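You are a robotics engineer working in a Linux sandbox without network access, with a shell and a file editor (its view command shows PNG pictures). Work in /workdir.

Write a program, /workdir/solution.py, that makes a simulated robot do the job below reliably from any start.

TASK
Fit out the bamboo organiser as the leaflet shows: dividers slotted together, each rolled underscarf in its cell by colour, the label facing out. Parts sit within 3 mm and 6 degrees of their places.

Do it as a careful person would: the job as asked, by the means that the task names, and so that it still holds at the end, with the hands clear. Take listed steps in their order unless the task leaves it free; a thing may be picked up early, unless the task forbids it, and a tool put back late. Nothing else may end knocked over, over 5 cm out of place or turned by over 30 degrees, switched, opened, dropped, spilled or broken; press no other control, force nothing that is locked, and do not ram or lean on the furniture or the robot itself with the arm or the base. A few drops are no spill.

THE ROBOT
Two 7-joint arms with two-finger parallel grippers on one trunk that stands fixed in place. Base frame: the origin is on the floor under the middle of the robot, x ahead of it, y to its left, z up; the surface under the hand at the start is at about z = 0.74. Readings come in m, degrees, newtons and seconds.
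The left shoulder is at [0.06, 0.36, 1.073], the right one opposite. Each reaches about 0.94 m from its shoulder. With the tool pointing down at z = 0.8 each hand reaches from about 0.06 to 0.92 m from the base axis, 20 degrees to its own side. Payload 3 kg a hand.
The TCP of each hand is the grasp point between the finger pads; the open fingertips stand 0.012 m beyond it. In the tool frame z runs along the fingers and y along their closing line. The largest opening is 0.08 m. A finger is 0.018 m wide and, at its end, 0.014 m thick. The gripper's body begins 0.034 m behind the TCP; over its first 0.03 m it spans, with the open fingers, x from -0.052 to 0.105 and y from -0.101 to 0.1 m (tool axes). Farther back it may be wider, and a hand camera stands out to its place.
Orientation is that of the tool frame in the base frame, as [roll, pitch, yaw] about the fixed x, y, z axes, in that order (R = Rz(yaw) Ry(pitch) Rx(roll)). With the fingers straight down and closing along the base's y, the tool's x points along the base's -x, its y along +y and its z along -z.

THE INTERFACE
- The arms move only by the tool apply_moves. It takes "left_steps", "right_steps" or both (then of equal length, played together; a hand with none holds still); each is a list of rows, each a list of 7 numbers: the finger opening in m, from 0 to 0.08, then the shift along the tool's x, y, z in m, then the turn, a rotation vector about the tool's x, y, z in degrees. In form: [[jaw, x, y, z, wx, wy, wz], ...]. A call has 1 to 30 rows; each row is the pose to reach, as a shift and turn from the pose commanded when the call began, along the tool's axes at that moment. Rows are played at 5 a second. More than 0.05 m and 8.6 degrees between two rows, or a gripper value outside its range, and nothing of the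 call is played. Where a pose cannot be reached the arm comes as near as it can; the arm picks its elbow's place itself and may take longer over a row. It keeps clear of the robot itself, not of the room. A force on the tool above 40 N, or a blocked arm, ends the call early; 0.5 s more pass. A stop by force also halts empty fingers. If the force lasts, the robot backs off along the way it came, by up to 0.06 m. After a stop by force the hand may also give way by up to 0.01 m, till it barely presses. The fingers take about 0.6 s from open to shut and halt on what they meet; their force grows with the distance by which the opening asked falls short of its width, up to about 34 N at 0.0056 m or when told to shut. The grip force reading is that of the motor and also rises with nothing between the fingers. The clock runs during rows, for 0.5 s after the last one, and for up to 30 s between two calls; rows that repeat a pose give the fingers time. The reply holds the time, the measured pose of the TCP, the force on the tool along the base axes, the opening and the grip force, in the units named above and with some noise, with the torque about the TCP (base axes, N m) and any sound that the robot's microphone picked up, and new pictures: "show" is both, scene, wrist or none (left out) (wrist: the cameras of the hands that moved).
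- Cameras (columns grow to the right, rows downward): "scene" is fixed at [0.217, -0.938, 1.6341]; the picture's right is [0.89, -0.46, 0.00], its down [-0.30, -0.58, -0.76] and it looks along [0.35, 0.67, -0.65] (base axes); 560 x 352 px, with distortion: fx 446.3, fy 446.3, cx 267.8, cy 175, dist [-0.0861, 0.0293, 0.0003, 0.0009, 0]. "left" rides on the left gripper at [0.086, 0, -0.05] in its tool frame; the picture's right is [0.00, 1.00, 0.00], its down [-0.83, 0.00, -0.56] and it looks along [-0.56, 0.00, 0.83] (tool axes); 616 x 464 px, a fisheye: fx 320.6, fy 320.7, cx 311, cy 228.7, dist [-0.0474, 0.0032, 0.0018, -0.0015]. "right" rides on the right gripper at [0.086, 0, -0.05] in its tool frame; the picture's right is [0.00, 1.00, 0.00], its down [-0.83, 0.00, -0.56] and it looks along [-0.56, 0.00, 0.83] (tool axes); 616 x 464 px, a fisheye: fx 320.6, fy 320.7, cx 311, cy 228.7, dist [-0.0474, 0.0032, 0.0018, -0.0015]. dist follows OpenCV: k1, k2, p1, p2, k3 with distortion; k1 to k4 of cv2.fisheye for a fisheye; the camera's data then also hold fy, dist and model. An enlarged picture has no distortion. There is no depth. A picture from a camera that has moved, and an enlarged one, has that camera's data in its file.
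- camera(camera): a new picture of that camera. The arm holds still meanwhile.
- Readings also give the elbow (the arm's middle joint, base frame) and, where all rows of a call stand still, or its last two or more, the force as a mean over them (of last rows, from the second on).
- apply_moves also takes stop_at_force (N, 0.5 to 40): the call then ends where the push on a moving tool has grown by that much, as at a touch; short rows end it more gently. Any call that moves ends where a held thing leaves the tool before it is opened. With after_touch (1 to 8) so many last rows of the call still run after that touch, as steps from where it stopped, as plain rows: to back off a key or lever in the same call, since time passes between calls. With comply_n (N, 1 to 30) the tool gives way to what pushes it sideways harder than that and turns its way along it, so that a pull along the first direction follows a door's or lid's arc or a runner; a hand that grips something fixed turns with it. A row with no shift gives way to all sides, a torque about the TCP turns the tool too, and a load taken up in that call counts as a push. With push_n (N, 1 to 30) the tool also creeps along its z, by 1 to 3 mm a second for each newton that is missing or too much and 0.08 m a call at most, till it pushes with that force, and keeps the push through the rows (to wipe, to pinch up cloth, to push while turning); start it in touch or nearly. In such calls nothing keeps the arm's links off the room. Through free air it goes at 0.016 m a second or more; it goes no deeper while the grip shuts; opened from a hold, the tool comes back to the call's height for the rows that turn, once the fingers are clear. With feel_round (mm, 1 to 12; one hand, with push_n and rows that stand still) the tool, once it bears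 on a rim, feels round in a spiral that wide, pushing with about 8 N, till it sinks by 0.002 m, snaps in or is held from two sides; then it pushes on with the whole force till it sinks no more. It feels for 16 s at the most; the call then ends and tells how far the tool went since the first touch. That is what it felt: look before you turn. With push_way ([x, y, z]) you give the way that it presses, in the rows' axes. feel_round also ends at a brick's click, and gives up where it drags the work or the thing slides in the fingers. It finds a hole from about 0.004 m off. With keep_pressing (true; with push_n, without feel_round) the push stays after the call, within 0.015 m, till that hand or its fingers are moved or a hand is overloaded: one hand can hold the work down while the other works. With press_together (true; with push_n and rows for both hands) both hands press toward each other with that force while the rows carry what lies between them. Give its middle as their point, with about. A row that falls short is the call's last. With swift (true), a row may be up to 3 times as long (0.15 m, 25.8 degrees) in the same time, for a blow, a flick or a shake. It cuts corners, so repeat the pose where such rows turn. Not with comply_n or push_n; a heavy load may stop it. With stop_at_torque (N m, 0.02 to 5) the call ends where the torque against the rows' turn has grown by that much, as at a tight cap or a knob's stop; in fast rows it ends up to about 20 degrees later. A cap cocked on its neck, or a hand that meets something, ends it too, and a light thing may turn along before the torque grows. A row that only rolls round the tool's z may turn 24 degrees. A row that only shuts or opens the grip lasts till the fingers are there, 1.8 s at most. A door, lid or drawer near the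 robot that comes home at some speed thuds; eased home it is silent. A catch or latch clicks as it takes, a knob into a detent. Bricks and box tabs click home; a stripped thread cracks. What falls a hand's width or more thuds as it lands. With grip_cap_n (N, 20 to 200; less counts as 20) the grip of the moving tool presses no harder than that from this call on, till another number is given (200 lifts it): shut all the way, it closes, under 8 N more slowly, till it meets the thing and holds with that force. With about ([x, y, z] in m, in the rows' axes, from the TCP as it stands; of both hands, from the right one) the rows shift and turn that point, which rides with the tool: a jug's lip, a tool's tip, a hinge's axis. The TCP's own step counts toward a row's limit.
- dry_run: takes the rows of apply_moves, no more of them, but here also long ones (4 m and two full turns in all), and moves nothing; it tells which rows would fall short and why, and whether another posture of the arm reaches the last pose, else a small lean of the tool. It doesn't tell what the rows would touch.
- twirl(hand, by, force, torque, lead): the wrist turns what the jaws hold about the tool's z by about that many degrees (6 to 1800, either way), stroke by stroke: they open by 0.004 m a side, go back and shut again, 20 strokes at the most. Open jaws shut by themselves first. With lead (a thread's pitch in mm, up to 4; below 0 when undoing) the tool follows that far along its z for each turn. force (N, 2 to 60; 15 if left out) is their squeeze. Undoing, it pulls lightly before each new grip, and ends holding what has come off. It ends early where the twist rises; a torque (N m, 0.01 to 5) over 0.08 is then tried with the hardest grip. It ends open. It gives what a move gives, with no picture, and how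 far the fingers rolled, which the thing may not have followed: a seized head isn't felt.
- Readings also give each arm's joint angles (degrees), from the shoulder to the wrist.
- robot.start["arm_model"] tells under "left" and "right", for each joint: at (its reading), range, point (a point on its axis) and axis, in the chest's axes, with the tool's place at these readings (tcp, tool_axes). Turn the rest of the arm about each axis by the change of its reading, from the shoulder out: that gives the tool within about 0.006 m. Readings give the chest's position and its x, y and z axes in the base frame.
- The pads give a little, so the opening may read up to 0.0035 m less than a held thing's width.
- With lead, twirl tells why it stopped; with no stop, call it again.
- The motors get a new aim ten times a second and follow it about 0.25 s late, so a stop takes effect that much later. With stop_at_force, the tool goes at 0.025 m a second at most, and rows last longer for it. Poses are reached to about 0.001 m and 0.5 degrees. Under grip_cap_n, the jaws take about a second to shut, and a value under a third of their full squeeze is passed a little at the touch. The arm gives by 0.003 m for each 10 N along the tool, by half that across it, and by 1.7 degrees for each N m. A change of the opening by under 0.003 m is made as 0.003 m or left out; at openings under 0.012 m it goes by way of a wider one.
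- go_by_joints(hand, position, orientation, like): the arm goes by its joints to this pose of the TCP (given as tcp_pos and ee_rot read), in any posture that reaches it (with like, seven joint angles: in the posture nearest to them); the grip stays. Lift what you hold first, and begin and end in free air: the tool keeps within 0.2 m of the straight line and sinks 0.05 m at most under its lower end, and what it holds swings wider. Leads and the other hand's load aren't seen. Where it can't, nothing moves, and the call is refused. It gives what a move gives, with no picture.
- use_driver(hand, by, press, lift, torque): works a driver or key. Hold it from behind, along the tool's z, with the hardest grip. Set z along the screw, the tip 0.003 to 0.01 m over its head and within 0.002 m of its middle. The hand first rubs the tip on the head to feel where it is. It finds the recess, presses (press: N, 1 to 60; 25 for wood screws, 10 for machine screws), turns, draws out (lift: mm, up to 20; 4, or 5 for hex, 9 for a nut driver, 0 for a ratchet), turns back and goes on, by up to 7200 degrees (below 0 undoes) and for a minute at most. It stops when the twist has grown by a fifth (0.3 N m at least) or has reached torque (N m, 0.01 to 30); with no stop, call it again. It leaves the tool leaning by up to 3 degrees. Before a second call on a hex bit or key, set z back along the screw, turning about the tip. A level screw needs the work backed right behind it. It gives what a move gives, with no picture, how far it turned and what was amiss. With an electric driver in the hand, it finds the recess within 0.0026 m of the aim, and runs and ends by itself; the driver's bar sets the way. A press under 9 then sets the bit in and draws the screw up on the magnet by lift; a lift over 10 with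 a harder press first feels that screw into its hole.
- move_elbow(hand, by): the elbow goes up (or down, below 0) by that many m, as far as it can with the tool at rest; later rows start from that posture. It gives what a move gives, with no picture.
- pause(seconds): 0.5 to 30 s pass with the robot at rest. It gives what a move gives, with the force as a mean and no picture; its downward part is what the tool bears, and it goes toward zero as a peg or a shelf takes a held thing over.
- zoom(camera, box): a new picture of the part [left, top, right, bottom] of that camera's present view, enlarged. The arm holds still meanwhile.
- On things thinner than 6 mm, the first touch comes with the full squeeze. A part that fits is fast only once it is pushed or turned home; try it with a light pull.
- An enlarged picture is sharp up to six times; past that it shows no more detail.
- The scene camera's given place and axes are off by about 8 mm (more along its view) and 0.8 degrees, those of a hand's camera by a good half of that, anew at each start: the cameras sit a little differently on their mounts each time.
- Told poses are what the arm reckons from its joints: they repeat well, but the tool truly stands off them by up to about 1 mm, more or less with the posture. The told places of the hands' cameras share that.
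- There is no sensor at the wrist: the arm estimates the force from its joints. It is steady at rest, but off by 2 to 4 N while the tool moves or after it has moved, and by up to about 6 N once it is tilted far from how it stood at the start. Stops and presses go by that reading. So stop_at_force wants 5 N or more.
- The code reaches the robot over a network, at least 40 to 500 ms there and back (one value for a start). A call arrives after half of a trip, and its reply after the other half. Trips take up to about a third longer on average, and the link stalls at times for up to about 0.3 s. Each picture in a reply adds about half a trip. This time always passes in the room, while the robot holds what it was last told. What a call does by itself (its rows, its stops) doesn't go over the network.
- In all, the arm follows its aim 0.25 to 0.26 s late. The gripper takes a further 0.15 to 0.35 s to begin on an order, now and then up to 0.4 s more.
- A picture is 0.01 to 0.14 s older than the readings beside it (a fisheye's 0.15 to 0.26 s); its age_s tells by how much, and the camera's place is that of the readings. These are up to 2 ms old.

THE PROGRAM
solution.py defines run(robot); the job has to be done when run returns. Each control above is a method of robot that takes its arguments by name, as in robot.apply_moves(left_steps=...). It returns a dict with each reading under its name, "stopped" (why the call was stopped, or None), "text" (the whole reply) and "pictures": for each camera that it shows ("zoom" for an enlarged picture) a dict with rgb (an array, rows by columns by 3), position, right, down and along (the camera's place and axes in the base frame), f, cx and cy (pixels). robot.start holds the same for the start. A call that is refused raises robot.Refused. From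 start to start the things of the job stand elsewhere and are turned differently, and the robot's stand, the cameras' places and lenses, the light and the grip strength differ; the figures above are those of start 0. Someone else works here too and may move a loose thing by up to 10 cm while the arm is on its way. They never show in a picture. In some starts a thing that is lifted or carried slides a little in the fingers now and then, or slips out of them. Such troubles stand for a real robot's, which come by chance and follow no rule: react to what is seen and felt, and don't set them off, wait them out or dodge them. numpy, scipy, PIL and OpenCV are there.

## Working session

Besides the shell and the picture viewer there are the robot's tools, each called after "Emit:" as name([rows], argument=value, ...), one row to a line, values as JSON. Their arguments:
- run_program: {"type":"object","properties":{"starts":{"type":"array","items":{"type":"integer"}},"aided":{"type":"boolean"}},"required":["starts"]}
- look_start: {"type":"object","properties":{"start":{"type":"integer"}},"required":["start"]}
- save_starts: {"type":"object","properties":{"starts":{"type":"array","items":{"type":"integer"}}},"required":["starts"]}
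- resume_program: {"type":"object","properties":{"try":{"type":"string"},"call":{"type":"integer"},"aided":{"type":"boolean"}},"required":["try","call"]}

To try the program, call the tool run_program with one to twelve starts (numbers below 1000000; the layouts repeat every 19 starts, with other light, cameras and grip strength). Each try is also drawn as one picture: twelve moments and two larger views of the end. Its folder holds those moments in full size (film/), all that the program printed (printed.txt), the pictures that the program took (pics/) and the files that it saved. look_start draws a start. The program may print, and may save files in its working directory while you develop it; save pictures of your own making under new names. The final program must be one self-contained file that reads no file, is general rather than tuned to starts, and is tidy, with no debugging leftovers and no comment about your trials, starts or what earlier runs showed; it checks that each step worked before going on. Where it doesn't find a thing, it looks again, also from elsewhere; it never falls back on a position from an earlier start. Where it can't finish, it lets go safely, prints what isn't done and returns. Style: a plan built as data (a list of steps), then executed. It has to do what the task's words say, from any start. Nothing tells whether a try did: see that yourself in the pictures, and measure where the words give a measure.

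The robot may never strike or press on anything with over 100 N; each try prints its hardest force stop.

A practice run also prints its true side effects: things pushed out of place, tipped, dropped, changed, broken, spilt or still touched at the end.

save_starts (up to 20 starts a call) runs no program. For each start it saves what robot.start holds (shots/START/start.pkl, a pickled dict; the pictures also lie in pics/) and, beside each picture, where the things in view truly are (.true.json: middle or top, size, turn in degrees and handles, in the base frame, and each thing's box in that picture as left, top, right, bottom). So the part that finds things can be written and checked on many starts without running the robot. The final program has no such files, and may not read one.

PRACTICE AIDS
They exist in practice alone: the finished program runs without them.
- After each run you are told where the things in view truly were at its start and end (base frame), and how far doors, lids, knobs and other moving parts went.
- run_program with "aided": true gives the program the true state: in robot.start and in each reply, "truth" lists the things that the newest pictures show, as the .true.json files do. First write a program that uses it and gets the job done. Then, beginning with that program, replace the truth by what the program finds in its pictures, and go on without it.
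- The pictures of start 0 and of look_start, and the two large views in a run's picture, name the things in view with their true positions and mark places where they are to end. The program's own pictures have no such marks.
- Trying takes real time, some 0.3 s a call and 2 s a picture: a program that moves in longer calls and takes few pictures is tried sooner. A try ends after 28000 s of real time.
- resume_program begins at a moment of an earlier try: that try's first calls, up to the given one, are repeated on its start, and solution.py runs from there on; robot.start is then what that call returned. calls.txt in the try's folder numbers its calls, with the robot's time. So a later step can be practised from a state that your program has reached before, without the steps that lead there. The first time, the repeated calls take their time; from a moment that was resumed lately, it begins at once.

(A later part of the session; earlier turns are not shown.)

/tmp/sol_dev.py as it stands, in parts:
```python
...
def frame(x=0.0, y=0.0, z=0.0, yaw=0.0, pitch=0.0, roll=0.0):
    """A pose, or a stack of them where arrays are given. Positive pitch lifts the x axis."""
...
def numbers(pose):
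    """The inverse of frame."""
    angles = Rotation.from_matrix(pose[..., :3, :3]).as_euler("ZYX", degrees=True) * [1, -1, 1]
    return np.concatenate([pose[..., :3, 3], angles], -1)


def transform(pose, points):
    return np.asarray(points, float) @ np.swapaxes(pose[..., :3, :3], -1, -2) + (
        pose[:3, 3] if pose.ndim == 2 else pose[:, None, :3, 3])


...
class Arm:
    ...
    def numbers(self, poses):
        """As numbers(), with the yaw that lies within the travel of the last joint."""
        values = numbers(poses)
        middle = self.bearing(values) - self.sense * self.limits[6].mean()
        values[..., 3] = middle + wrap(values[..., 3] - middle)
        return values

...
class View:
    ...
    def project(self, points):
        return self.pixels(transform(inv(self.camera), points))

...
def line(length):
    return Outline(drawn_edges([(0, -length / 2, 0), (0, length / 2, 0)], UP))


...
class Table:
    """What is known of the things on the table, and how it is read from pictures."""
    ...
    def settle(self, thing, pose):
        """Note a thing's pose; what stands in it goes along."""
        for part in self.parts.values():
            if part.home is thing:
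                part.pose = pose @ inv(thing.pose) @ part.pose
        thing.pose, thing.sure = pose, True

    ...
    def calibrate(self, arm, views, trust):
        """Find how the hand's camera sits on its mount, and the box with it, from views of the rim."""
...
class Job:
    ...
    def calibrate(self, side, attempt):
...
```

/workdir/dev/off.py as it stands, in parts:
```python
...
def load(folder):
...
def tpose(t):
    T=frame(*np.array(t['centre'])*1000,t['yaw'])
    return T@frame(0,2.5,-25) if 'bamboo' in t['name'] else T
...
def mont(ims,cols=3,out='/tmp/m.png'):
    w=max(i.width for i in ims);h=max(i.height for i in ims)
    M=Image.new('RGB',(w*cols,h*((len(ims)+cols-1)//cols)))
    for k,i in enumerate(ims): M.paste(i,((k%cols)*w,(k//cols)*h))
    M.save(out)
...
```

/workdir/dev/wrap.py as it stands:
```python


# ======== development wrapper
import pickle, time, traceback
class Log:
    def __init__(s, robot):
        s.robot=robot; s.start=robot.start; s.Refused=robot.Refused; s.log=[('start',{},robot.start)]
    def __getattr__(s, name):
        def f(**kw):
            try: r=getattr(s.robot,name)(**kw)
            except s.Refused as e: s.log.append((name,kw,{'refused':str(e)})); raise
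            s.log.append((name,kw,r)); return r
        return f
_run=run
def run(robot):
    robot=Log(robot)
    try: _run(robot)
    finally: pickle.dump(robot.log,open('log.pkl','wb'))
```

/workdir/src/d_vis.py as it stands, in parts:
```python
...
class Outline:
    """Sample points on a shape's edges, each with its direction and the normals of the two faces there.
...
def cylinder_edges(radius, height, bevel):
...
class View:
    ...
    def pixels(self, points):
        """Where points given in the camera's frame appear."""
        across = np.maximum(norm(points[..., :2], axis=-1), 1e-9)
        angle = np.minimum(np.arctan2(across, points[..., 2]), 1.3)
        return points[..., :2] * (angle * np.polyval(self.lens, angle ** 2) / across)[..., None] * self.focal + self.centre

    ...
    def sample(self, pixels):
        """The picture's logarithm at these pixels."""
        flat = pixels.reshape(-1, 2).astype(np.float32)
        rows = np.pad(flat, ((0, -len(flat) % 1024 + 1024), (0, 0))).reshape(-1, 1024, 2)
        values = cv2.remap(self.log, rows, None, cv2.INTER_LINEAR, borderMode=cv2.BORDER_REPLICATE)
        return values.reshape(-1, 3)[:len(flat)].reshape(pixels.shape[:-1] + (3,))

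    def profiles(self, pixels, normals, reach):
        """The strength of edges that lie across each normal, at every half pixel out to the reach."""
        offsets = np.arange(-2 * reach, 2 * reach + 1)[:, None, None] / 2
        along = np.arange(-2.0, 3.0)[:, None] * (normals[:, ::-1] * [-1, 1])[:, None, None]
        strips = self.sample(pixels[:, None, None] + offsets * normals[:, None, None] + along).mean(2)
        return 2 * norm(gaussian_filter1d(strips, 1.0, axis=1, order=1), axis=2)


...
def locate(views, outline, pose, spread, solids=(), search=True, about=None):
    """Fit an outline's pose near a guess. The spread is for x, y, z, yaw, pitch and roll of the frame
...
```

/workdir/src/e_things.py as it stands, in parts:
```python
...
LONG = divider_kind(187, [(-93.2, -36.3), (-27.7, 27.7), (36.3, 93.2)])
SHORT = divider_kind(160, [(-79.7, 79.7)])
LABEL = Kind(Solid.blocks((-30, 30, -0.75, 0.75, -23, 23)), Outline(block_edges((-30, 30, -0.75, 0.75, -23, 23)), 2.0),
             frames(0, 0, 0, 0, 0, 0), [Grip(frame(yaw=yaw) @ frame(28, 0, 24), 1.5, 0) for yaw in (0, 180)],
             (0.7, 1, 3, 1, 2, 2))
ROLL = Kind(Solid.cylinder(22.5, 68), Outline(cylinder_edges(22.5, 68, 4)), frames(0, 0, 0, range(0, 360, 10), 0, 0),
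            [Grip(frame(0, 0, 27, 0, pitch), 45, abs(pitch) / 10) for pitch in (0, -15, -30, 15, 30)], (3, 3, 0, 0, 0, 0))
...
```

View /tmp/m.png

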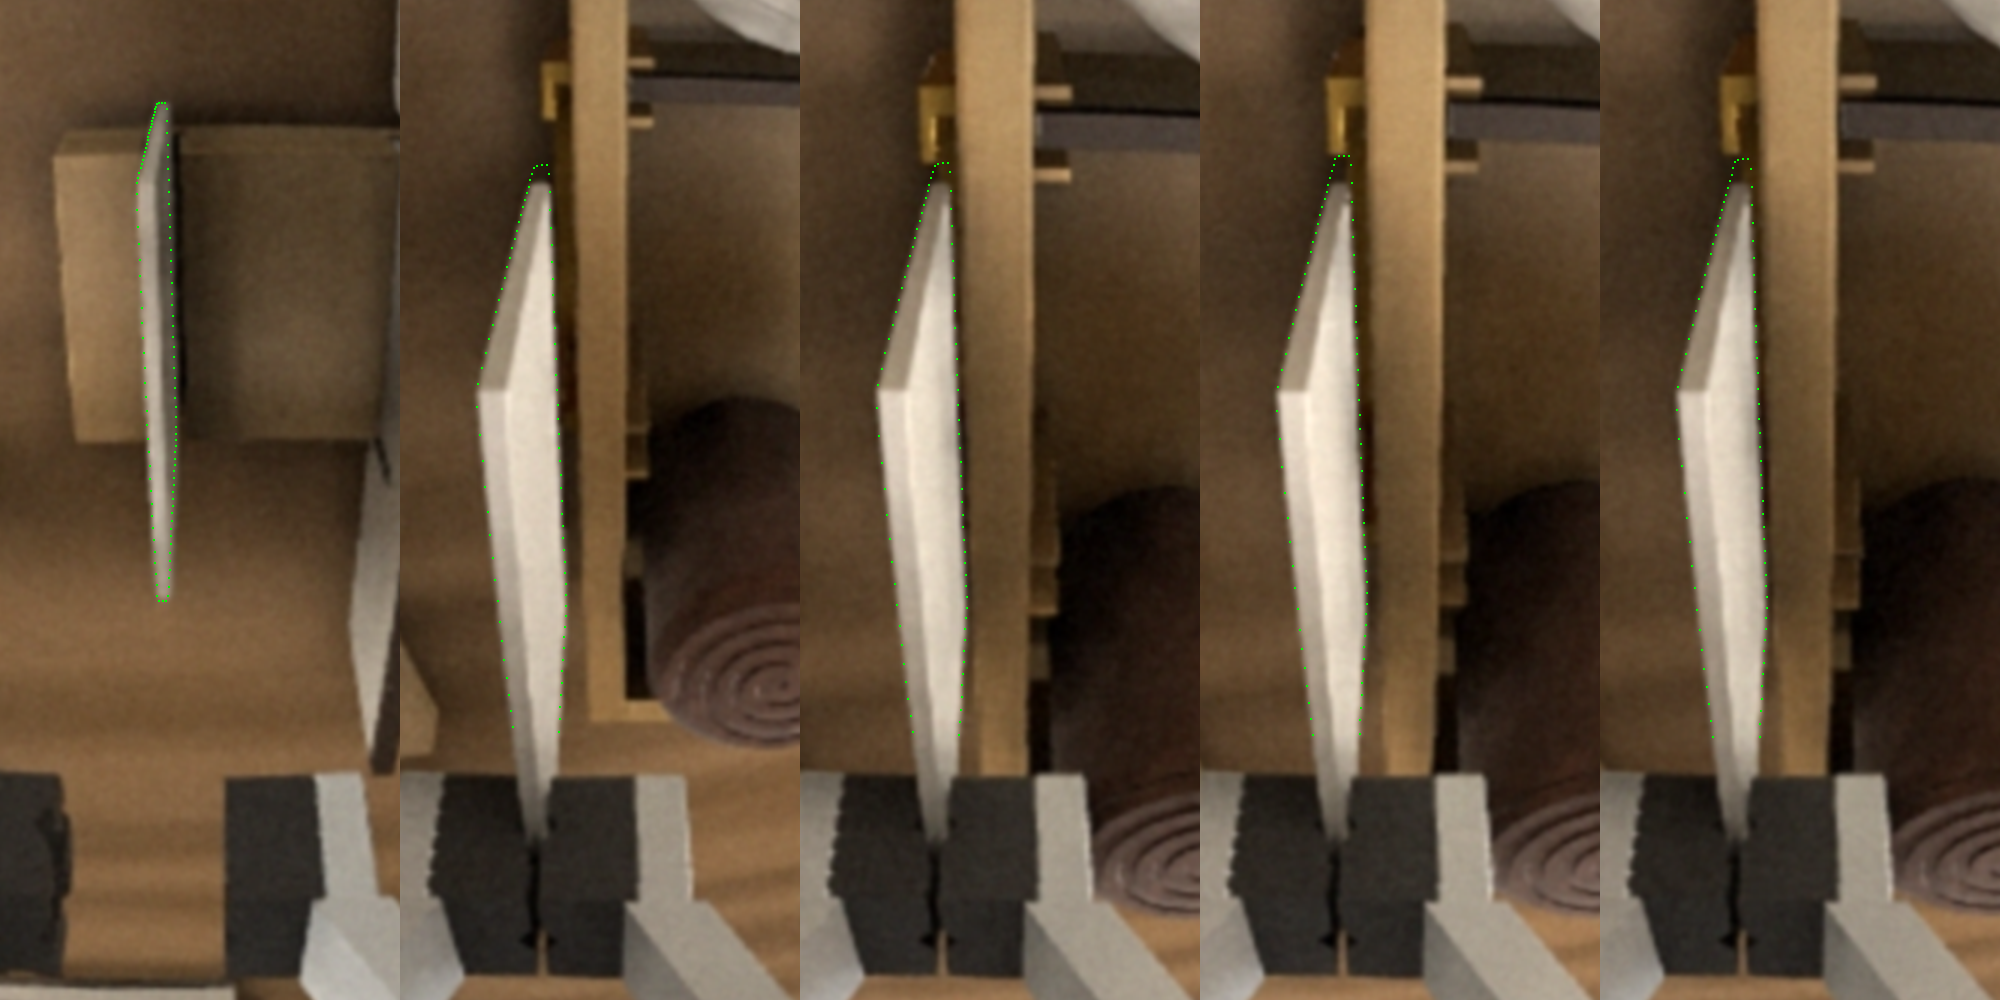

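```bash
cd /workdir && cat > dev/ed.py <<'E'
def sub(p,a,b):
    p='/workdir/src/'+p; s=open(p).read(); assert s.count(a)==1,(p,a,s.count(a)); open(p,'w').write(s.replace(a,b))
def between(p,a,b,new):
    p='/workdir/src/'+p; s=open(p).read(); i=s.index(a); j=s.index(b,i+1) if b else len(s); open(p,'w').write(s[:i]+new+s[j:])
E
cd dev; python - <<'E'
from ed import *
sub('d_vis.py','''        strips = self.sample(pixels[:, None, None] + offsets * normals[:, None, None] + along).mean(2)
        return 2 * norm(gaussian_filter1d(strips, 1.0, axis=1, order=1), axis=2)''','''        strips = np.exp(self.sample(pixels[:, None, None] + offsets * normals[:, None, None] + along)).mean(2)
        return 2 * norm(gaussian_filter1d(strips, 1.0, axis=1, order=1) / gaussian_filter1d(strips, 10.0, axis=1), axis=2)''')
sub('e_things.py',"cylinder_edges(22.5, 68, 4)","cylinder_edges(22.7, 68, 5)")
E
cat > t18.py <<'E'
from off import *
link,A,V,truth=load('/workdir/runs/012_start0'); 
T=Table([A['left'],A['right']]); T.settle(T.box,frame(648.8,66.9,740,163)); T.calibrate(A['left'],V['left'][:7],20); print(A['left'].mount,numbers(T.box.pose))
rg=np.random.default_rng(1)
for u in V['left']:
    if u.width<5:
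        t=min([t for t in u.truth if 'div' in t['name'] or 'lab' in t['name']],key=lambda t:norm(tpose(t)[:3,3]-u.hand[:3,3]))
        kind={'long':LONG,'shor':SHORT,'labe':LABEL}[t['name'][:4]]
        G=inv(frame(28,0,24)) if kind is LABEL else inv(kind.grips[0].pose)
        cross=Outline([e for e in kind.outline.edges if e[0][1]!=e[1][1]],1)
        out=[]
        for k in range(3):
            P0=u.hand@frame(*(rg.normal(size=6)*[1.5,0,2,0,1,0]*(k>0)))@G
            P,r=locate([u],kind.outline,P0,(0,.5,0,.4,0,.4),about=u.hand)
            P,r2=locate([u],cross,P,(2,0,2.5,0,1.5,0),about=u.hand)
            d=numbers(inv(u.hand)@P@inv(G)); out.append('%.2f %.2f %d %s'%(r.support,r2.support,r2.count,d.round(1)))
        print(u.i,t['name'][:5],(inv(u.hand)@tpose(t))[:3,3].round(1)-G[:3,3],' | '.join(out))
E
python t18.py | sed 's/  */ /g'
```

```text
[ 7.93 -0.19 -1.98 0.16 -0.06 -0.51] [648.82 66.86 739.31 163.04 -0. 0. ]
31 long [-0.2 0.4 0.1] 0.55 0.85 12 [ 1.5 0.3 -4.3 -0.1 -1.4 -0.2] | 0.58 0.89 12 [ 0.9 0.3 -3.5 0.1 0. -0.2] | 0.47 0.87 12 [ 1.5 0.1 -4.4 -0. -1.5 -0.1]
33 long [-0.1 -0.1 0. ] 0.58 0.91 12 [ 1.5 0.2 -4.4 0.1 -1.5 -0. ] | 0.55 0.88 12 [ 0.9 0.1 -3.4 0.2 0. 0.1] | 0.60 0.93 12 [ 1.6 0. -4.4 0.3 -1.4 0.1]
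45 long [-0.5 0.9 -6.5] 0.44 0.53 12 [-3.1 0.6 -0.8 0. -0.4 -0.2] | 0.43 0.53 12 [-3.1 0.5 -0.8 0. -0.4 -0.2] | 0.41 0.50 12 [-1.5 0.6 -1.4 0.1 0.7 -0.2]
47 long [-0.3 0.1 -6.1] 0.43 0.56 12 [-1.3 0.6 -1.9 0. 0.2 -0.2] | 0.42 0.50 12 [-1.2 0.3 -2.1 0.1 -0.1 -0.1] | 0.53 0.51 12 [ 1.5 0.3 -3.5 0.2 1.1 -0.2]
59 short [ 0.4 -0.1 -0.3] 0.57 1.00 6 [ 0.6 0.4 0.5 -0. -0.7 -0.2] | 0.72 1.00 6 [ 0.4 0.5 1.3 -0.2 -0.7 -0.2] | 0.62 1.00 6 [ 0.5 -0.1 -1.5 0.2 0.3 0.4]
61 short [0. 0.4 0.3] 0.60 1.00 6 [ 0.3 0.1 -0.1 -0.2 0.5 -0. ] | 0.67 1.00 6 [ 0.7 -0.5 -2.9 -0.1 0.1 0.5] | 0.75 1.00 6 [-0.1 0.6 2. -0.2 0.6 -0.3]
272 label [ 0.1 -0.1 -1.4] 0.80 0.00 0 [-0. 0.3 0. 0.1 -0. 0.4] | 0.94 0.00 0 [ 0.1 0.2 -1.4 0.1 -1. 0.5] | 0.49 0.50 6 [ 0.9 -0.6 -7.9 0.3 2.4 -0.1]
274 label [ 0. 0. -0.3] 0.82 0.00 0 [-0. 0.3 0. 0.1 0. 0.4] | 0.95 0.00 0 [-0.6 0.2 -0.4 0.1 -0.3 0.4] | 0.89 0.00 0 [ 0. -0. -2.2 0.1 -0.1 0.6]
278 label [ 0.1 0.2 -0.3] 0.84 0.00 0 [ 0. 0.3 0. 0.1 -0. 0.5] | 0.77 0.00 0 [ 1.2 0. -2.1 0.2 -0.4 0.6] | 0.63 0.00 0 [-1.8 0.5 -4.3 -0. 0.9 -0.1]
280 label [-0.1 0.4 -0.3] 0.83 0.00 0 [ 0. 0.3 -0. 0.1 -0. 0.5] | 0.92 0.00 0 [-0.9 0.3 -0.1 0.1 -0. 0.5] | 0.68 0.00 0 [-2.5 0.1 -1.1 0.1 0.6 0.6]
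284 label [ 0.2 0.1 -0.6] 0.84 0.00 0 [ 0. 0.2 -0. 0.1 -0. 0.4] | 0.67 0.50 6 [-2.6 -0.2 -3.7 0.1 -0.9 0.6] | 0.77 0.00 0 [1.4 0.1 0.1 0.1 1.1 0.4]
286 label [ 0. -0.2 -0.5] 0.83 0.00 0 [-0. 0.2 -0. 0.1 0. 0.4] | 0.72 0.86 6 [-1.7 -0.2 -3.5 -0. -1.1 0.6] | 0.72 0.00 0 [ 0.8 0.1 -0.5 0.1 -0.1 0.5]
290 label [-0.4 -0.5 -0.4] 0.81 0.00 0 [ 0. 0.2 -0. 0.2 0. 0.5] | 0.87 0.00 0 [-0.5 0. -1.3 0.1 -1.3 0.5] | 0.84 0.00 0 [-1.7 0.3 0.7 0.1 -0.4 0.4]
292 label [-0.8 -0.1 0.3] 0.82 0.00 0 [-0. 0.2 0. 0.2 -0. 0.5] | 0.82 0.00 0 [0.1 0.2 0.4 0.3 1.8 0.6] | 0.74 0.00 0 [-2.3 0.1 -0.7 0.2 -0.3 0.6]
296 label [-0.1 -0.3 0.2] 0.83 0.00 0 [-0. 0.2 -0. 0.2 -0. 0.5] | 0.85 0.00 0 [ 0.7 0. -1.7 0.1 -1.8 0.6] | 0.82 0.00 0 [0.1 0.1 0.1 0.3 0.9 0.5]
298 label [-0.5 0. 0.7] 0.82 0.00 0 [ 0. 0.2 0. 0.2 -0. 0.6] | 0.74 0.59 6 [ 0.1 -0.4 -4.2 0.4 0.5 0.9] | 0.79 0.00 0 [-0.4 -0.1 -1.8 0.3 0.2 0.8]
302 label [-0.6 -0.4 0.1] 0.82 0.00 0 [-0. 0.1 -0. 0.2 -0. 0.5] | 0.66 0.00 0 [ 0.2 -0.1 -1.6 0.2 1.8 0.6] | 0.87 0.00 0 [-0.9 -0. -1. 0.3 0.1 0.7]
304 label [ 0. -0.4 0.2] 0.80 0.00 0 [ 0. 0.2 0. 0.3 -0. 0.5] | 0.87 0.00 0 [-0.9 0.2 -0.7 0.2 -1.4 0.6] | 0.69 0.00 0 [-2.5 0.3 -0.2 0.1 -0.9 0.4]
308 label [-0.3 -0.4 0.4] 0.82 0.00 0 [-0. 0.2 -0. 0.2 -0. 0.5] | 0.75 0.00 0 [1.7 0.2 0.9 0.1 0.6 0.4] | 0.63 0.00 0 [ 0.7 0.2 -4.6 0.3 -1.1 0.2]
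```

```bash
cd /workdir/dev; cat > t19.py <<'E'
from off import *
link,A,V,truth=load('/workdir/runs/012_start0'); 
T=Table([A['left'],A['right']]); T.settle(T.box,frame(648.8,66.9,740,163)); T.calibrate(A['left'],V['left'][:7],20)
ims=[]
for u in V['left']:
    if u.i in(31,59,272):
        kind={31:LONG,59:SHORT,272:LABEL}[u.i]
        G=inv(frame(28,0,24)) if kind is LABEL else inv(kind.grips[0].pose); P=u.hand@G
        im=Image.fromarray((u.rgb*1.5).clip(0,255).astype(np.uint8)).resize((616*8,464*8),Image.BICUBIC); d=ImageDraw.Draw(im)
        for e in kind.outline.edges:
            if e[0][1]!=e[1][1]:
                q=(u.project(transform(P,[e[0]*[1,1.8,1],e[1]*[1,1.8,1]]))+.5)*8
                for a in q: d.line((a[0]-8,a[1],a[0]+8,a[1]),fill=(0,255,0))
                d.text((q[:,0].max()+10,q[0,1]-5),'%.1f,%.0f'%(e[0][0],e[0][2]),fill=(0,255,255))
        ims+=[im.crop((1900,500,2500,1300)),im.crop((2100,2600,2700,3400))]
mont(ims[::2]+ims[1::2],3)
E
python t19.py
```

```text
(no output)
```

View /tmp/m.png

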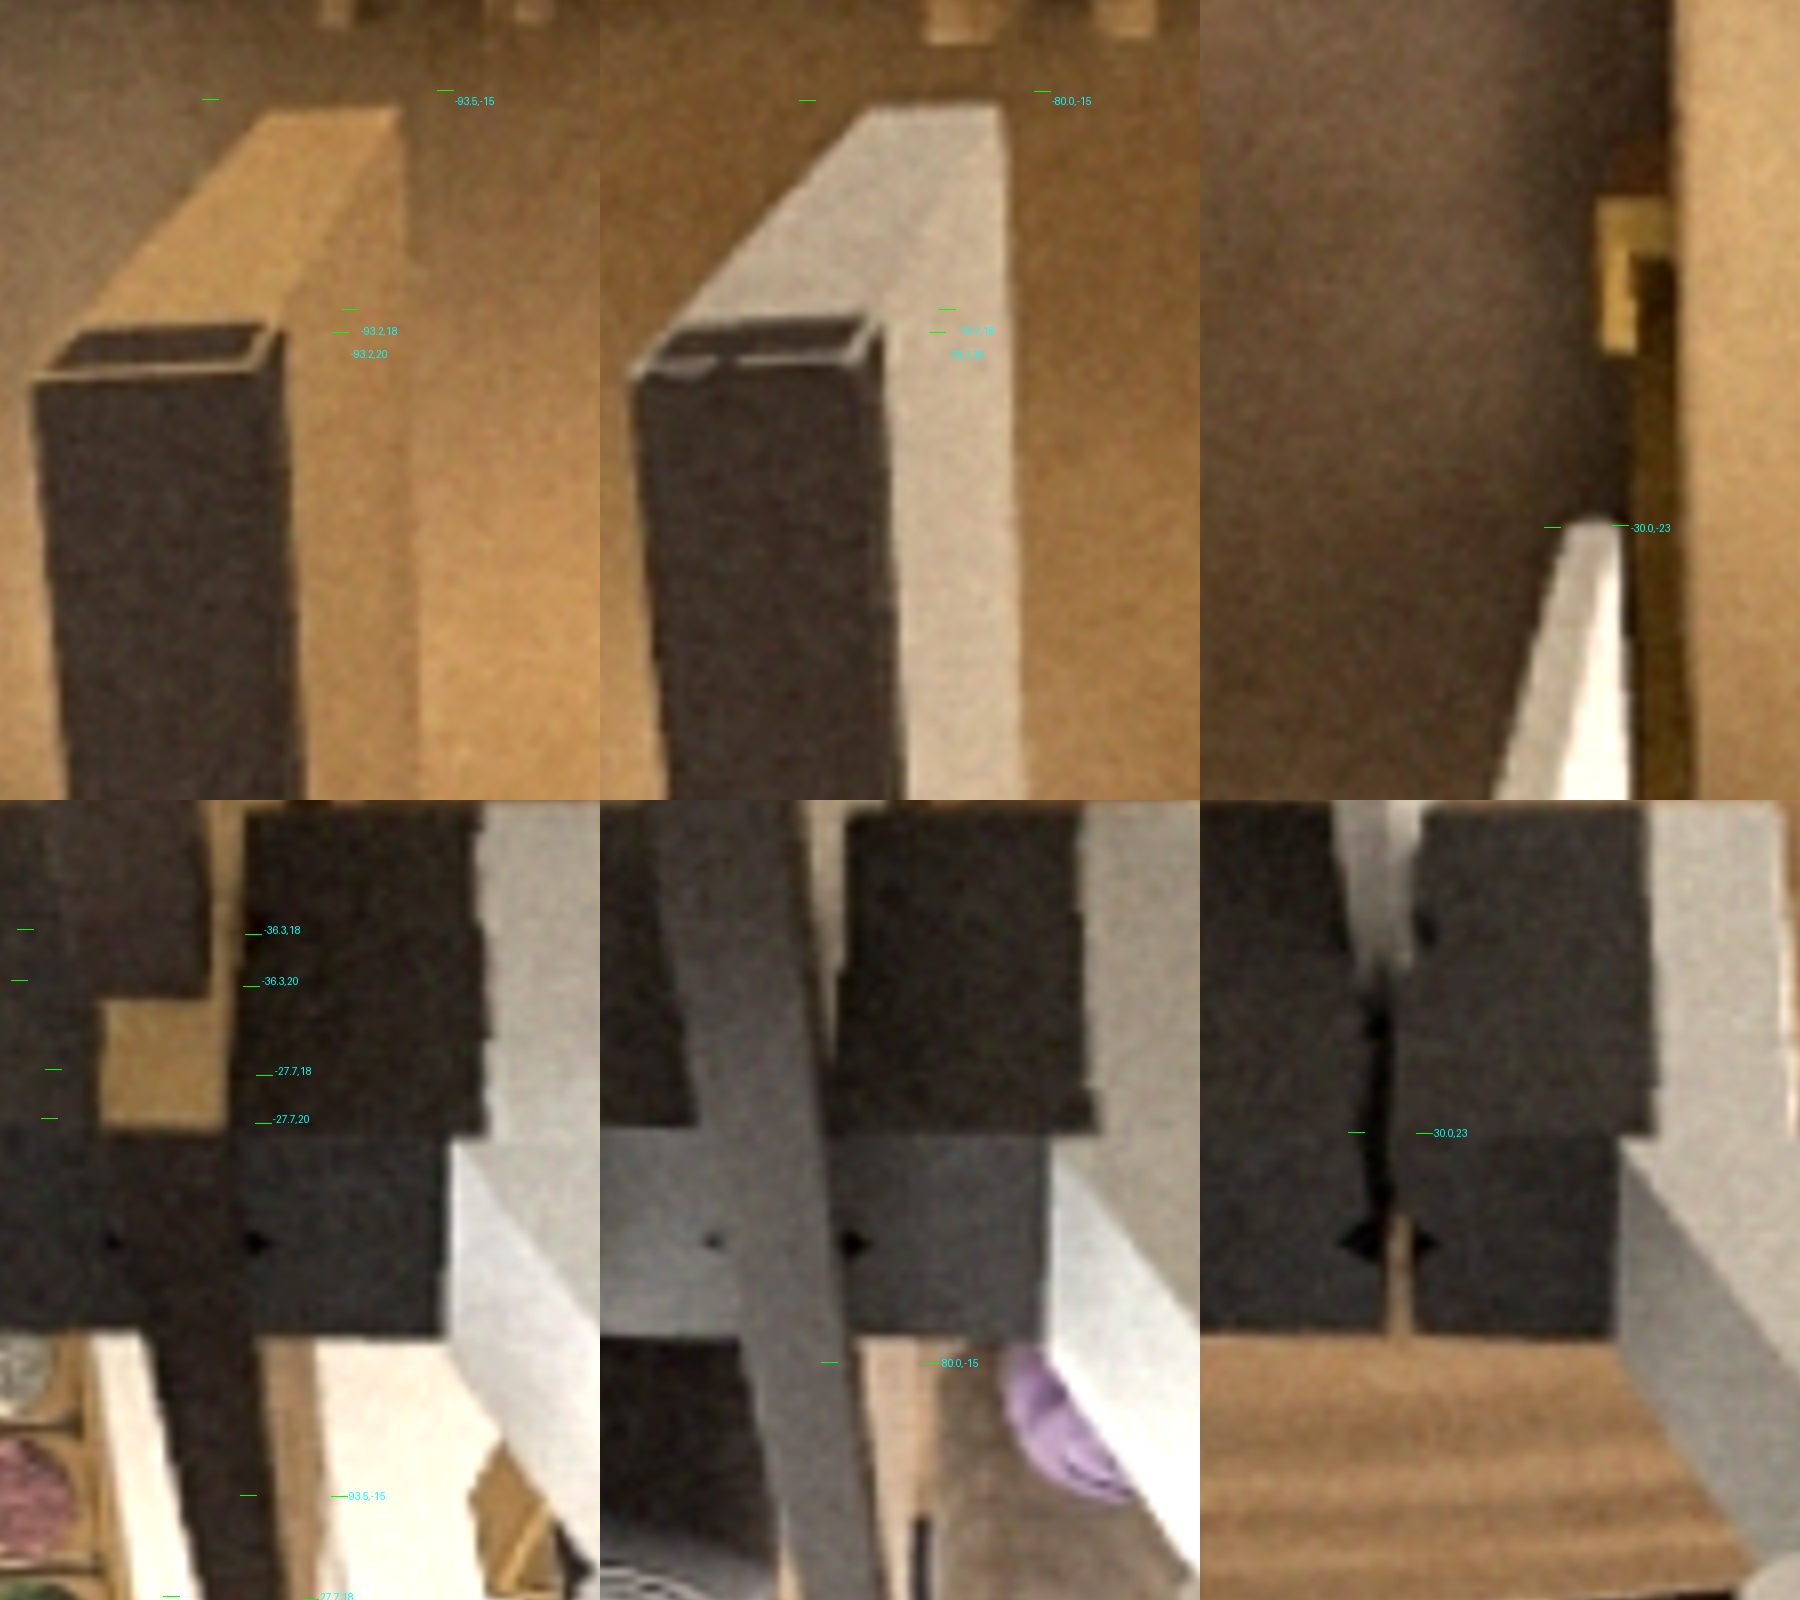

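```bash
cd /workdir && ls && ls src dev && cat build.sh && wc -l src/* && cat src/a_head.py src/b_geom.py src/c_arm.py
```

```text
build.sh
dev
pics
runs
shots
solution.py
src
start0
t_sum.py
dev:
ana1.py
ana2.py
base.py
cal.pkl
collect.py
ed.py
exp1.py
exp2.py
exp3.py
exp4.py
exp5.py
exp6.py
exp7.py
g1.py
g2.py
g3.py
kin.py
lay.py
mont.py
off.py
r1.py
r2.py
replay.py
showlog.py
sim.py
states.pkl
t1.py
t10.py
t11.py
t12.py
t13.py
t14.py
t15.py
t16.py
t17.py
t18.py
t19.py
t2.py
t3.py
t4.py
t5.py
t6.py
t7.py
t8.py
t9.py
vis0.py
wrap.py
x_cam.npy
x_tcp.npy

src:
a_head.py
b_geom.py
c_arm.py
d_vis.py
e_things.py
f_table.py
g_move.py
h_job.py
#!/bin/bash
cd /workdir
if [ "$1" = final ]; then cat src/[a-z]_*.py > solution.py; else cat src/[a-z]_*.py dev/wrap.py $2 > solution.py; fi
python -c "import solution" && wc -l solution.py
   21 src/a_head.py
   99 src/b_geom.py
  174 src/c_arm.py
  293 src/d_vis.py
   95 src/e_things.py
  168 src/f_table.py
   76 src/g_move.py
  199 src/h_job.py
 1125 total
"""Fit out the bamboo organiser: four dividers, nine rolled underscarves and the label.

Lengths are in mm and angles in degrees. Poses are 4x4 matrices in the base frame. A hand's
frame lies at its TCP with x away from its camera, y along the closing line and z to the wrist.
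"""
from dataclasses import dataclass, field
from itertools import product

import cv2
import numpy as np
from numpy.linalg import inv, norm
from scipy.fft import fft2, ifft2
from scipy.ndimage import gaussian_filter1d, maximum_filter
from scipy.optimize import linear_sum_assignment
from scipy.spatial.transform import Rotation


class Setback(Exception):
    """A step did not work out; the text says what was seen or felt."""


# ---------------------------------------------------------------- geometry

UP = np.array([0.0, 0.0, 1.0])


def frame(x=0.0, y=0.0, z=0.0, yaw=0.0, pitch=0.0, roll=0.0):
    """A pose, or a stack of them where arrays are given. Positive pitch lifts the x axis."""
    x, y, z, yaw, pitch, roll = np.broadcast_arrays(x, y, z, yaw, pitch, roll)
    angles = np.stack([yaw, -pitch, roll], -1).reshape(-1, 3)
    pose = np.tile(np.eye(4), x.shape + (1, 1))
    pose[..., :3, :3] = Rotation.from_euler("ZYX", angles, degrees=True).as_matrix().reshape(x.shape + (3, 3))
    pose[..., :3, 3] = np.stack([x, y, z], -1)
    return pose


def frames(*choices):
    """The stack of poses for all combinations of the choices for x, y, z, yaw, pitch and roll."""
    return frame(*np.array(list(product(*map(np.atleast_1d, choices))), float).T)


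def numbers(pose):
    """The inverse of frame."""
    angles = Rotation.from_matrix(pose[..., :3, :3]).as_euler("ZYX", degrees=True) * [1, -1, 1]
    return np.concatenate([pose[..., :3, 3], angles], -1)


def transform(pose, points):
    return np.asarray(points, float) @ np.swapaxes(pose[..., :3, :3], -1, -2) + (
        pose[:3, 3] if pose.ndim == 2 else pose[:, None, :3, 3])


def unit(vectors):
    return vectors / np.maximum(norm(vectors, axis=-1, keepdims=True), 1e-12)


def wrap(angle, period=360.0):
    return (angle + period / 2) % period - period / 2


def angle_between(a, b):
    return np.degrees(np.arccos(np.clip((unit(a) * unit(b)).sum(-1), -1, 1)))


def face_normals(directions):
    i, j = np.triu_indices(directions.shape[-2], 1)
    return unit(np.cross(directions[..., i, :], directions[..., j, :]) + [0, 0, 1e-9])


@dataclass
class Solid:
    """Convex pieces, each spanned from its centre by half-lengths along shared directions."""
    centres: np.ndarray
    halves: np.ndarray
    directions: np.ndarray = field(default_factory=lambda: np.eye(3))

    @staticmethod
    def blocks(*spans):
        spans = np.array(spans, float).reshape(-1, 3, 2)
        return Solid(spans.mean(2), np.ptp(spans, axis=2) / 2)

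    @staticmethod
    def cylinder(radius, height):
        turn = np.radians(np.arange(0, 180, 30))
        directions = np.vstack([np.c_[np.cos(turn), np.sin(turn), np.zeros(6)], [0, 0, 1]])
        return Solid(np.zeros((1, 3)), np.array([[radius * np.tan(np.pi / 12)] * 6 + [height / 2]]), directions)

    def at(self, pose):
        return Solid(transform(pose, self.centres), self.halves, self.directions @ pose[:3, :3].T)

    def gaps(self, poses, others, enough=40.0):
        """For this solid carried to each pose, its least gap to the others (by separating axes)."""
        result = np.full(len(poses), enough)
        centres = transform(poses, self.centres)
        directions = self.directions @ np.swapaxes(poses[:, :3, :3], 1, 2)
        radii = norm(self.halves, axis=1) * (1 if len(self.directions) == 3 else 1.6)
        for other in others:
            spread = other.halves @ abs(other.directions)
            outside = np.maximum(abs(centres[:, :, None] - other.centres) - spread, 0)
            near = (norm(outside, axis=-1) - radii[:, None]).min((1, 2)) < result
            if not near.any():
                continue
            theirs = np.broadcast_to(other.directions, (near.sum(),) + other.directions.shape)
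            axes = np.swapaxes(face_normals(np.concatenate([directions[near], theirs], 1)), 1, 2)
            apart = abs((centres[near] @ axes)[:, :, None] - (other.centres @ axes)[:, None])
            apart -= (self.halves @ abs(directions[near] @ axes))[:, :, None]
            apart -= (other.halves @ abs(theirs @ axes))[:, None]
            result[near] = np.minimum(result[near], apart.max(-1).min((1, 2)))
        return result

    def hides(self, points, eye, grown=0.0):
        """Which of the points this solid hides from the eye."""
        axes = face_normals(self.directions).T
        half = self.halves @ abs(self.directions @ axes) + grown
        start = (points[:, None] - self.centres) @ axes
        way = ((eye - points) @ axes)[:, None] + 1e-9
        ends = (-half - start) / way, (half - start) / way
        return (np.minimum(*ends).max(-1).clip(0) < np.maximum(*ends).min(-1).clip(None, 1)).any(1)


# ---------------------------------------------------------------- the arms

TOOL_TO_HAND = np.diag([-1.0, 1.0, -1.0])
CAMERA_IN_HAND = np.array([-86.0, 0.0, 50.0])
FINGERTIP = 12.0


def hand_solid(jaw, with_camera=True):
    fingers = [(-wide, wide, side * jaw / 2, side * (jaw / 2 + thick), low, high) for side in (-1, 1)
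               for wide, thick, low, high in ((9, 14, -12, 6), (10, 20, 6, 15), (11, 27, 15, 34))]
    rest = [(25, 52, -20, 20, 36, 75), (-105, -25, -18, 18, 36, 92), (-85, 85, -85, 85, 110, 300)]
    return Solid.blocks(*fingers, (-27, 27, -102, 102, 34, 110), *(rest if with_camera else []))


class Link:
    """The robot's controls, keeping the newest readings."""

    def __init__(self, robot):
        self.robot, self.readings = robot, robot.start

    def call(self, control, **arguments):
        try:
            reply = getattr(self.robot, control)(**arguments)
        except self.robot.Refused as refusal:
            raise Setback(f"{control} was refused: {refusal}") from refusal
        if "left_tcp_pos" in reply:
            self.readings = reply
        return reply


class Arm:
    def __init__(self, link, side):
        self.link, self.side = link, side
        self.jaw = 80.0
        self.held = None
        self.mount, self.tint = np.zeros(6), np.zeros(3)
        self.elbow_limit = 400.0
        start = link.robot.start
        model, axes = start["arm_model"][side], np.array(start["chest axes"])
        chest = np.array(start["chest position"])
        self.joints_then, self.limits = np.array(model["at"]), np.array(model["range"])
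        self.pivots = (np.array(model["point"]) @ axes + chest) * 1000
        self.axes = unit(np.array(model["axis"]) @ axes)
        self.tcp_then = (np.array(model["tcp"]) @ axes + chest) * 1000
        self.hand_then = (np.array(model["tool_axes"]) @ axes).T @ TOOL_TO_HAND
        self.sense = np.sign(self.axes[0, 2])
        self.rest = frame(440, self.pivots[0, 1], 1180)

    def reading(self, name):
        return np.array(self.link.readings[f"{self.side}_{name}"])

    @property
    def pose(self):
        pose = frame(*self.reading("tcp_pos") * 1000)
        pose[:3, :3] = Rotation.from_euler("xyz", self.reading("ee_rot"), degrees=True).as_matrix() @ TOOL_TO_HAND
        return pose

    @property
    def width(self):
        return float(self.reading("width")) * 1000

    def bearing(self, points):
        return np.degrees(np.arctan2(points[..., 1] - self.pivots[0, 1], points[..., 0] - self.pivots[0, 0]))

    def numbers(self, poses):
        """As numbers(), with the yaw that lies within the travel of the last joint."""
        values = numbers(poses)
        middle = self.bearing(values) - self.sense * self.limits[6].mean()
        values[..., 3] = middle + wrap(values[..., 3] - middle)
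        return values

    def forward(self, joints):
        turn, shift = np.tile(np.eye(3), (len(joints), 1, 1)), np.zeros((len(joints), 3))
        pivots, axes = [], []
        for pivot, axis, angle in zip(self.pivots, self.axes, np.radians(joints - self.joints_then).T):
            pivots.append(turn @ pivot + shift)
            axes.append(turn @ axis)
            turn = turn @ Rotation.from_rotvec(angle[:, None] * axis).as_matrix()
            shift = pivots[-1] - turn @ pivot
        return turn @ self.tcp_then + shift, turn @ self.hand_then, np.stack(pivots, 1), np.stack(axes, 1)

    def solve(self, poses, joints, free, rounds):
        """Joints for the poses by least motion of the free ones, and the room that they have left."""
        joints = joints.copy()
        for _ in range(rounds):
            tcp, hand, pivots, axes = self.forward(joints)
            twist = Rotation.from_matrix(poses[:, :3, :3] @ np.swapaxes(hand, 1, 2)).as_rotvec()
            error = np.c_[poses[:, :3, 3] - tcp, 300 * twist]
            slopes = np.concatenate([np.cross(axes, tcp[:, None] - pivots), 300 * axes], 2)[:, free]
            step = (slopes @ np.linalg.solve(np.swapaxes(slopes, 1, 2) @ slopes + 30 * np.eye(6), error[..., None]))[..., 0]
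            joints[:, free] += np.degrees(step / np.maximum(1, abs(step).max(1, keepdims=True) / 0.35))
        room = np.minimum(joints - self.limits[:, 0], self.limits[:, 1] - joints)
        room[:, 3] = np.minimum(room[:, 3] + 5, joints[:, 3] - 30)
        fine = (norm(error, axis=1) < 3) & (pivots[:, 3, 1] < self.elbow_limit)
        return joints, np.where(fine, room.min(1), -1.0)

    def posture(self, poses):
        """The joints that reach each pose with the elbow up, and their room in degrees."""
        values = self.numbers(poses)
        joints = np.tile([0.0, 25, 0, 115, 0, 40, 0], (len(poses), 1))
        joints[:, 0] = self.sense * self.bearing(values)
        joints[:, 6] = joints[:, 0] - self.sense * values[:, 3]
        return self.solve(poses, joints, [0, 1, 3, 4, 5, 6], 14)

    def rows_in_hand(self, path):
        """How many poses of the path the arm follows before its drifting elbow has to be set up again."""
        joints = self.reading("joint angles")[None]
        for count, pose in enumerate(path):
            joints, room = self.solve(pose[None], joints, list(range(7)), 4)
            if room[0] < 3 or abs(joints[0, 2]) > 35:
                return count
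        return len(path)

    def set_elbow_up(self):
        self.link.call("go_by_joints", hand=self.side, position=self.reading("tcp_pos").tolist(),
                       orientation=self.reading("ee_rot").tolist(), like=self.posture(self.pose[None])[0][0].tolist())

    def path(self, stops, stride, turn):
        """Poses from the present one through the stops, at most a stride and a turn apart."""
        values = self.numbers(np.array([self.pose, *stops]))
        legs = []
        for a, b in zip(values, values[1:]):
            count = max(norm((b - a)[:3]) / stride, abs(b - a)[3:].sum() / turn, 1)
            legs.append(np.linspace(a, b, int(np.ceil(count)) + 1)[1:])
        return frame(*np.vstack(legs).T)

    def play(self, path, guard=None):
        """One call of rows. True if the guard force ended it."""
        steps = inv(self.pose) @ path
        turns = Rotation.from_matrix(steps[:, :3, :3]).as_rotvec(degrees=True) @ TOOL_TO_HAND
        rows = np.c_[np.full(len(path), self.jaw / 1000), steps[:, :3, 3] @ TOOL_TO_HAND / 1000, turns]
        stopped = self.link.call("apply_moves", **{f"{self.side}_steps": rows.tolist()},
                                 **({"stop_at_force": guard} if guard else {}))["stopped"]
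        self.check_hold()
        if stopped and not (guard and "force" in stopped):
            raise Setback(stopped)
        if not stopped and norm(self.pose[:3, 3] - path[-1, :3, 3]) > 8:
            raise Setback(f"the {self.side} hand fell short of its aim")
        return bool(stopped)

    def check_hold(self):
        if self.held and self.width < self.held.width / 2:
            lost, self.held = self.held, None
            lost.part.pose, lost.part.sure = self.pose @ lost.pose, False
            raise Setback(f"the {lost.part.name} is no longer between the fingers")

    def move(self, *stops, stride=20.0, turn=5.0, guard=None):
        """Go straight through the stops. True if the guard force ended the move."""
        path = self.path(stops, stride, turn)
        return any(self.play(path[first:first + 30], guard) for first in range(0, len(path), 30))

    def sweep(self, *stops):
        """A long move through free air, which keeps the elbow from swinging out."""
        path = self.path(stops, *((25.0, 6.0) if self.held else (42.0, 7.8)))
        while len(path):
            count = self.rows_in_hand(path[:30])
            if count < len(path[:30]) and abs(self.reading("joint angles")[2]) > 6:
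                self.set_elbow_up()
                count = self.rows_in_hand(path[:30])
            if not count:
                raise Setback(f"the {self.side} arm has no room to go on")
            self.play(path[:count])
            path = path[count:]

    def stay(self, jaw=None, **options):
        self.jaw = self.jaw if jaw is None else jaw
        reply = self.link.call("apply_moves", **{f"{self.side}_steps": [[self.jaw / 1000, 0, 0, 0, 0, 0, 0]]}, **options)
        self.check_hold()
        return reply

    def look(self):
        return View(self.stay(show="wrist")["pictures"][self.side], self)
```

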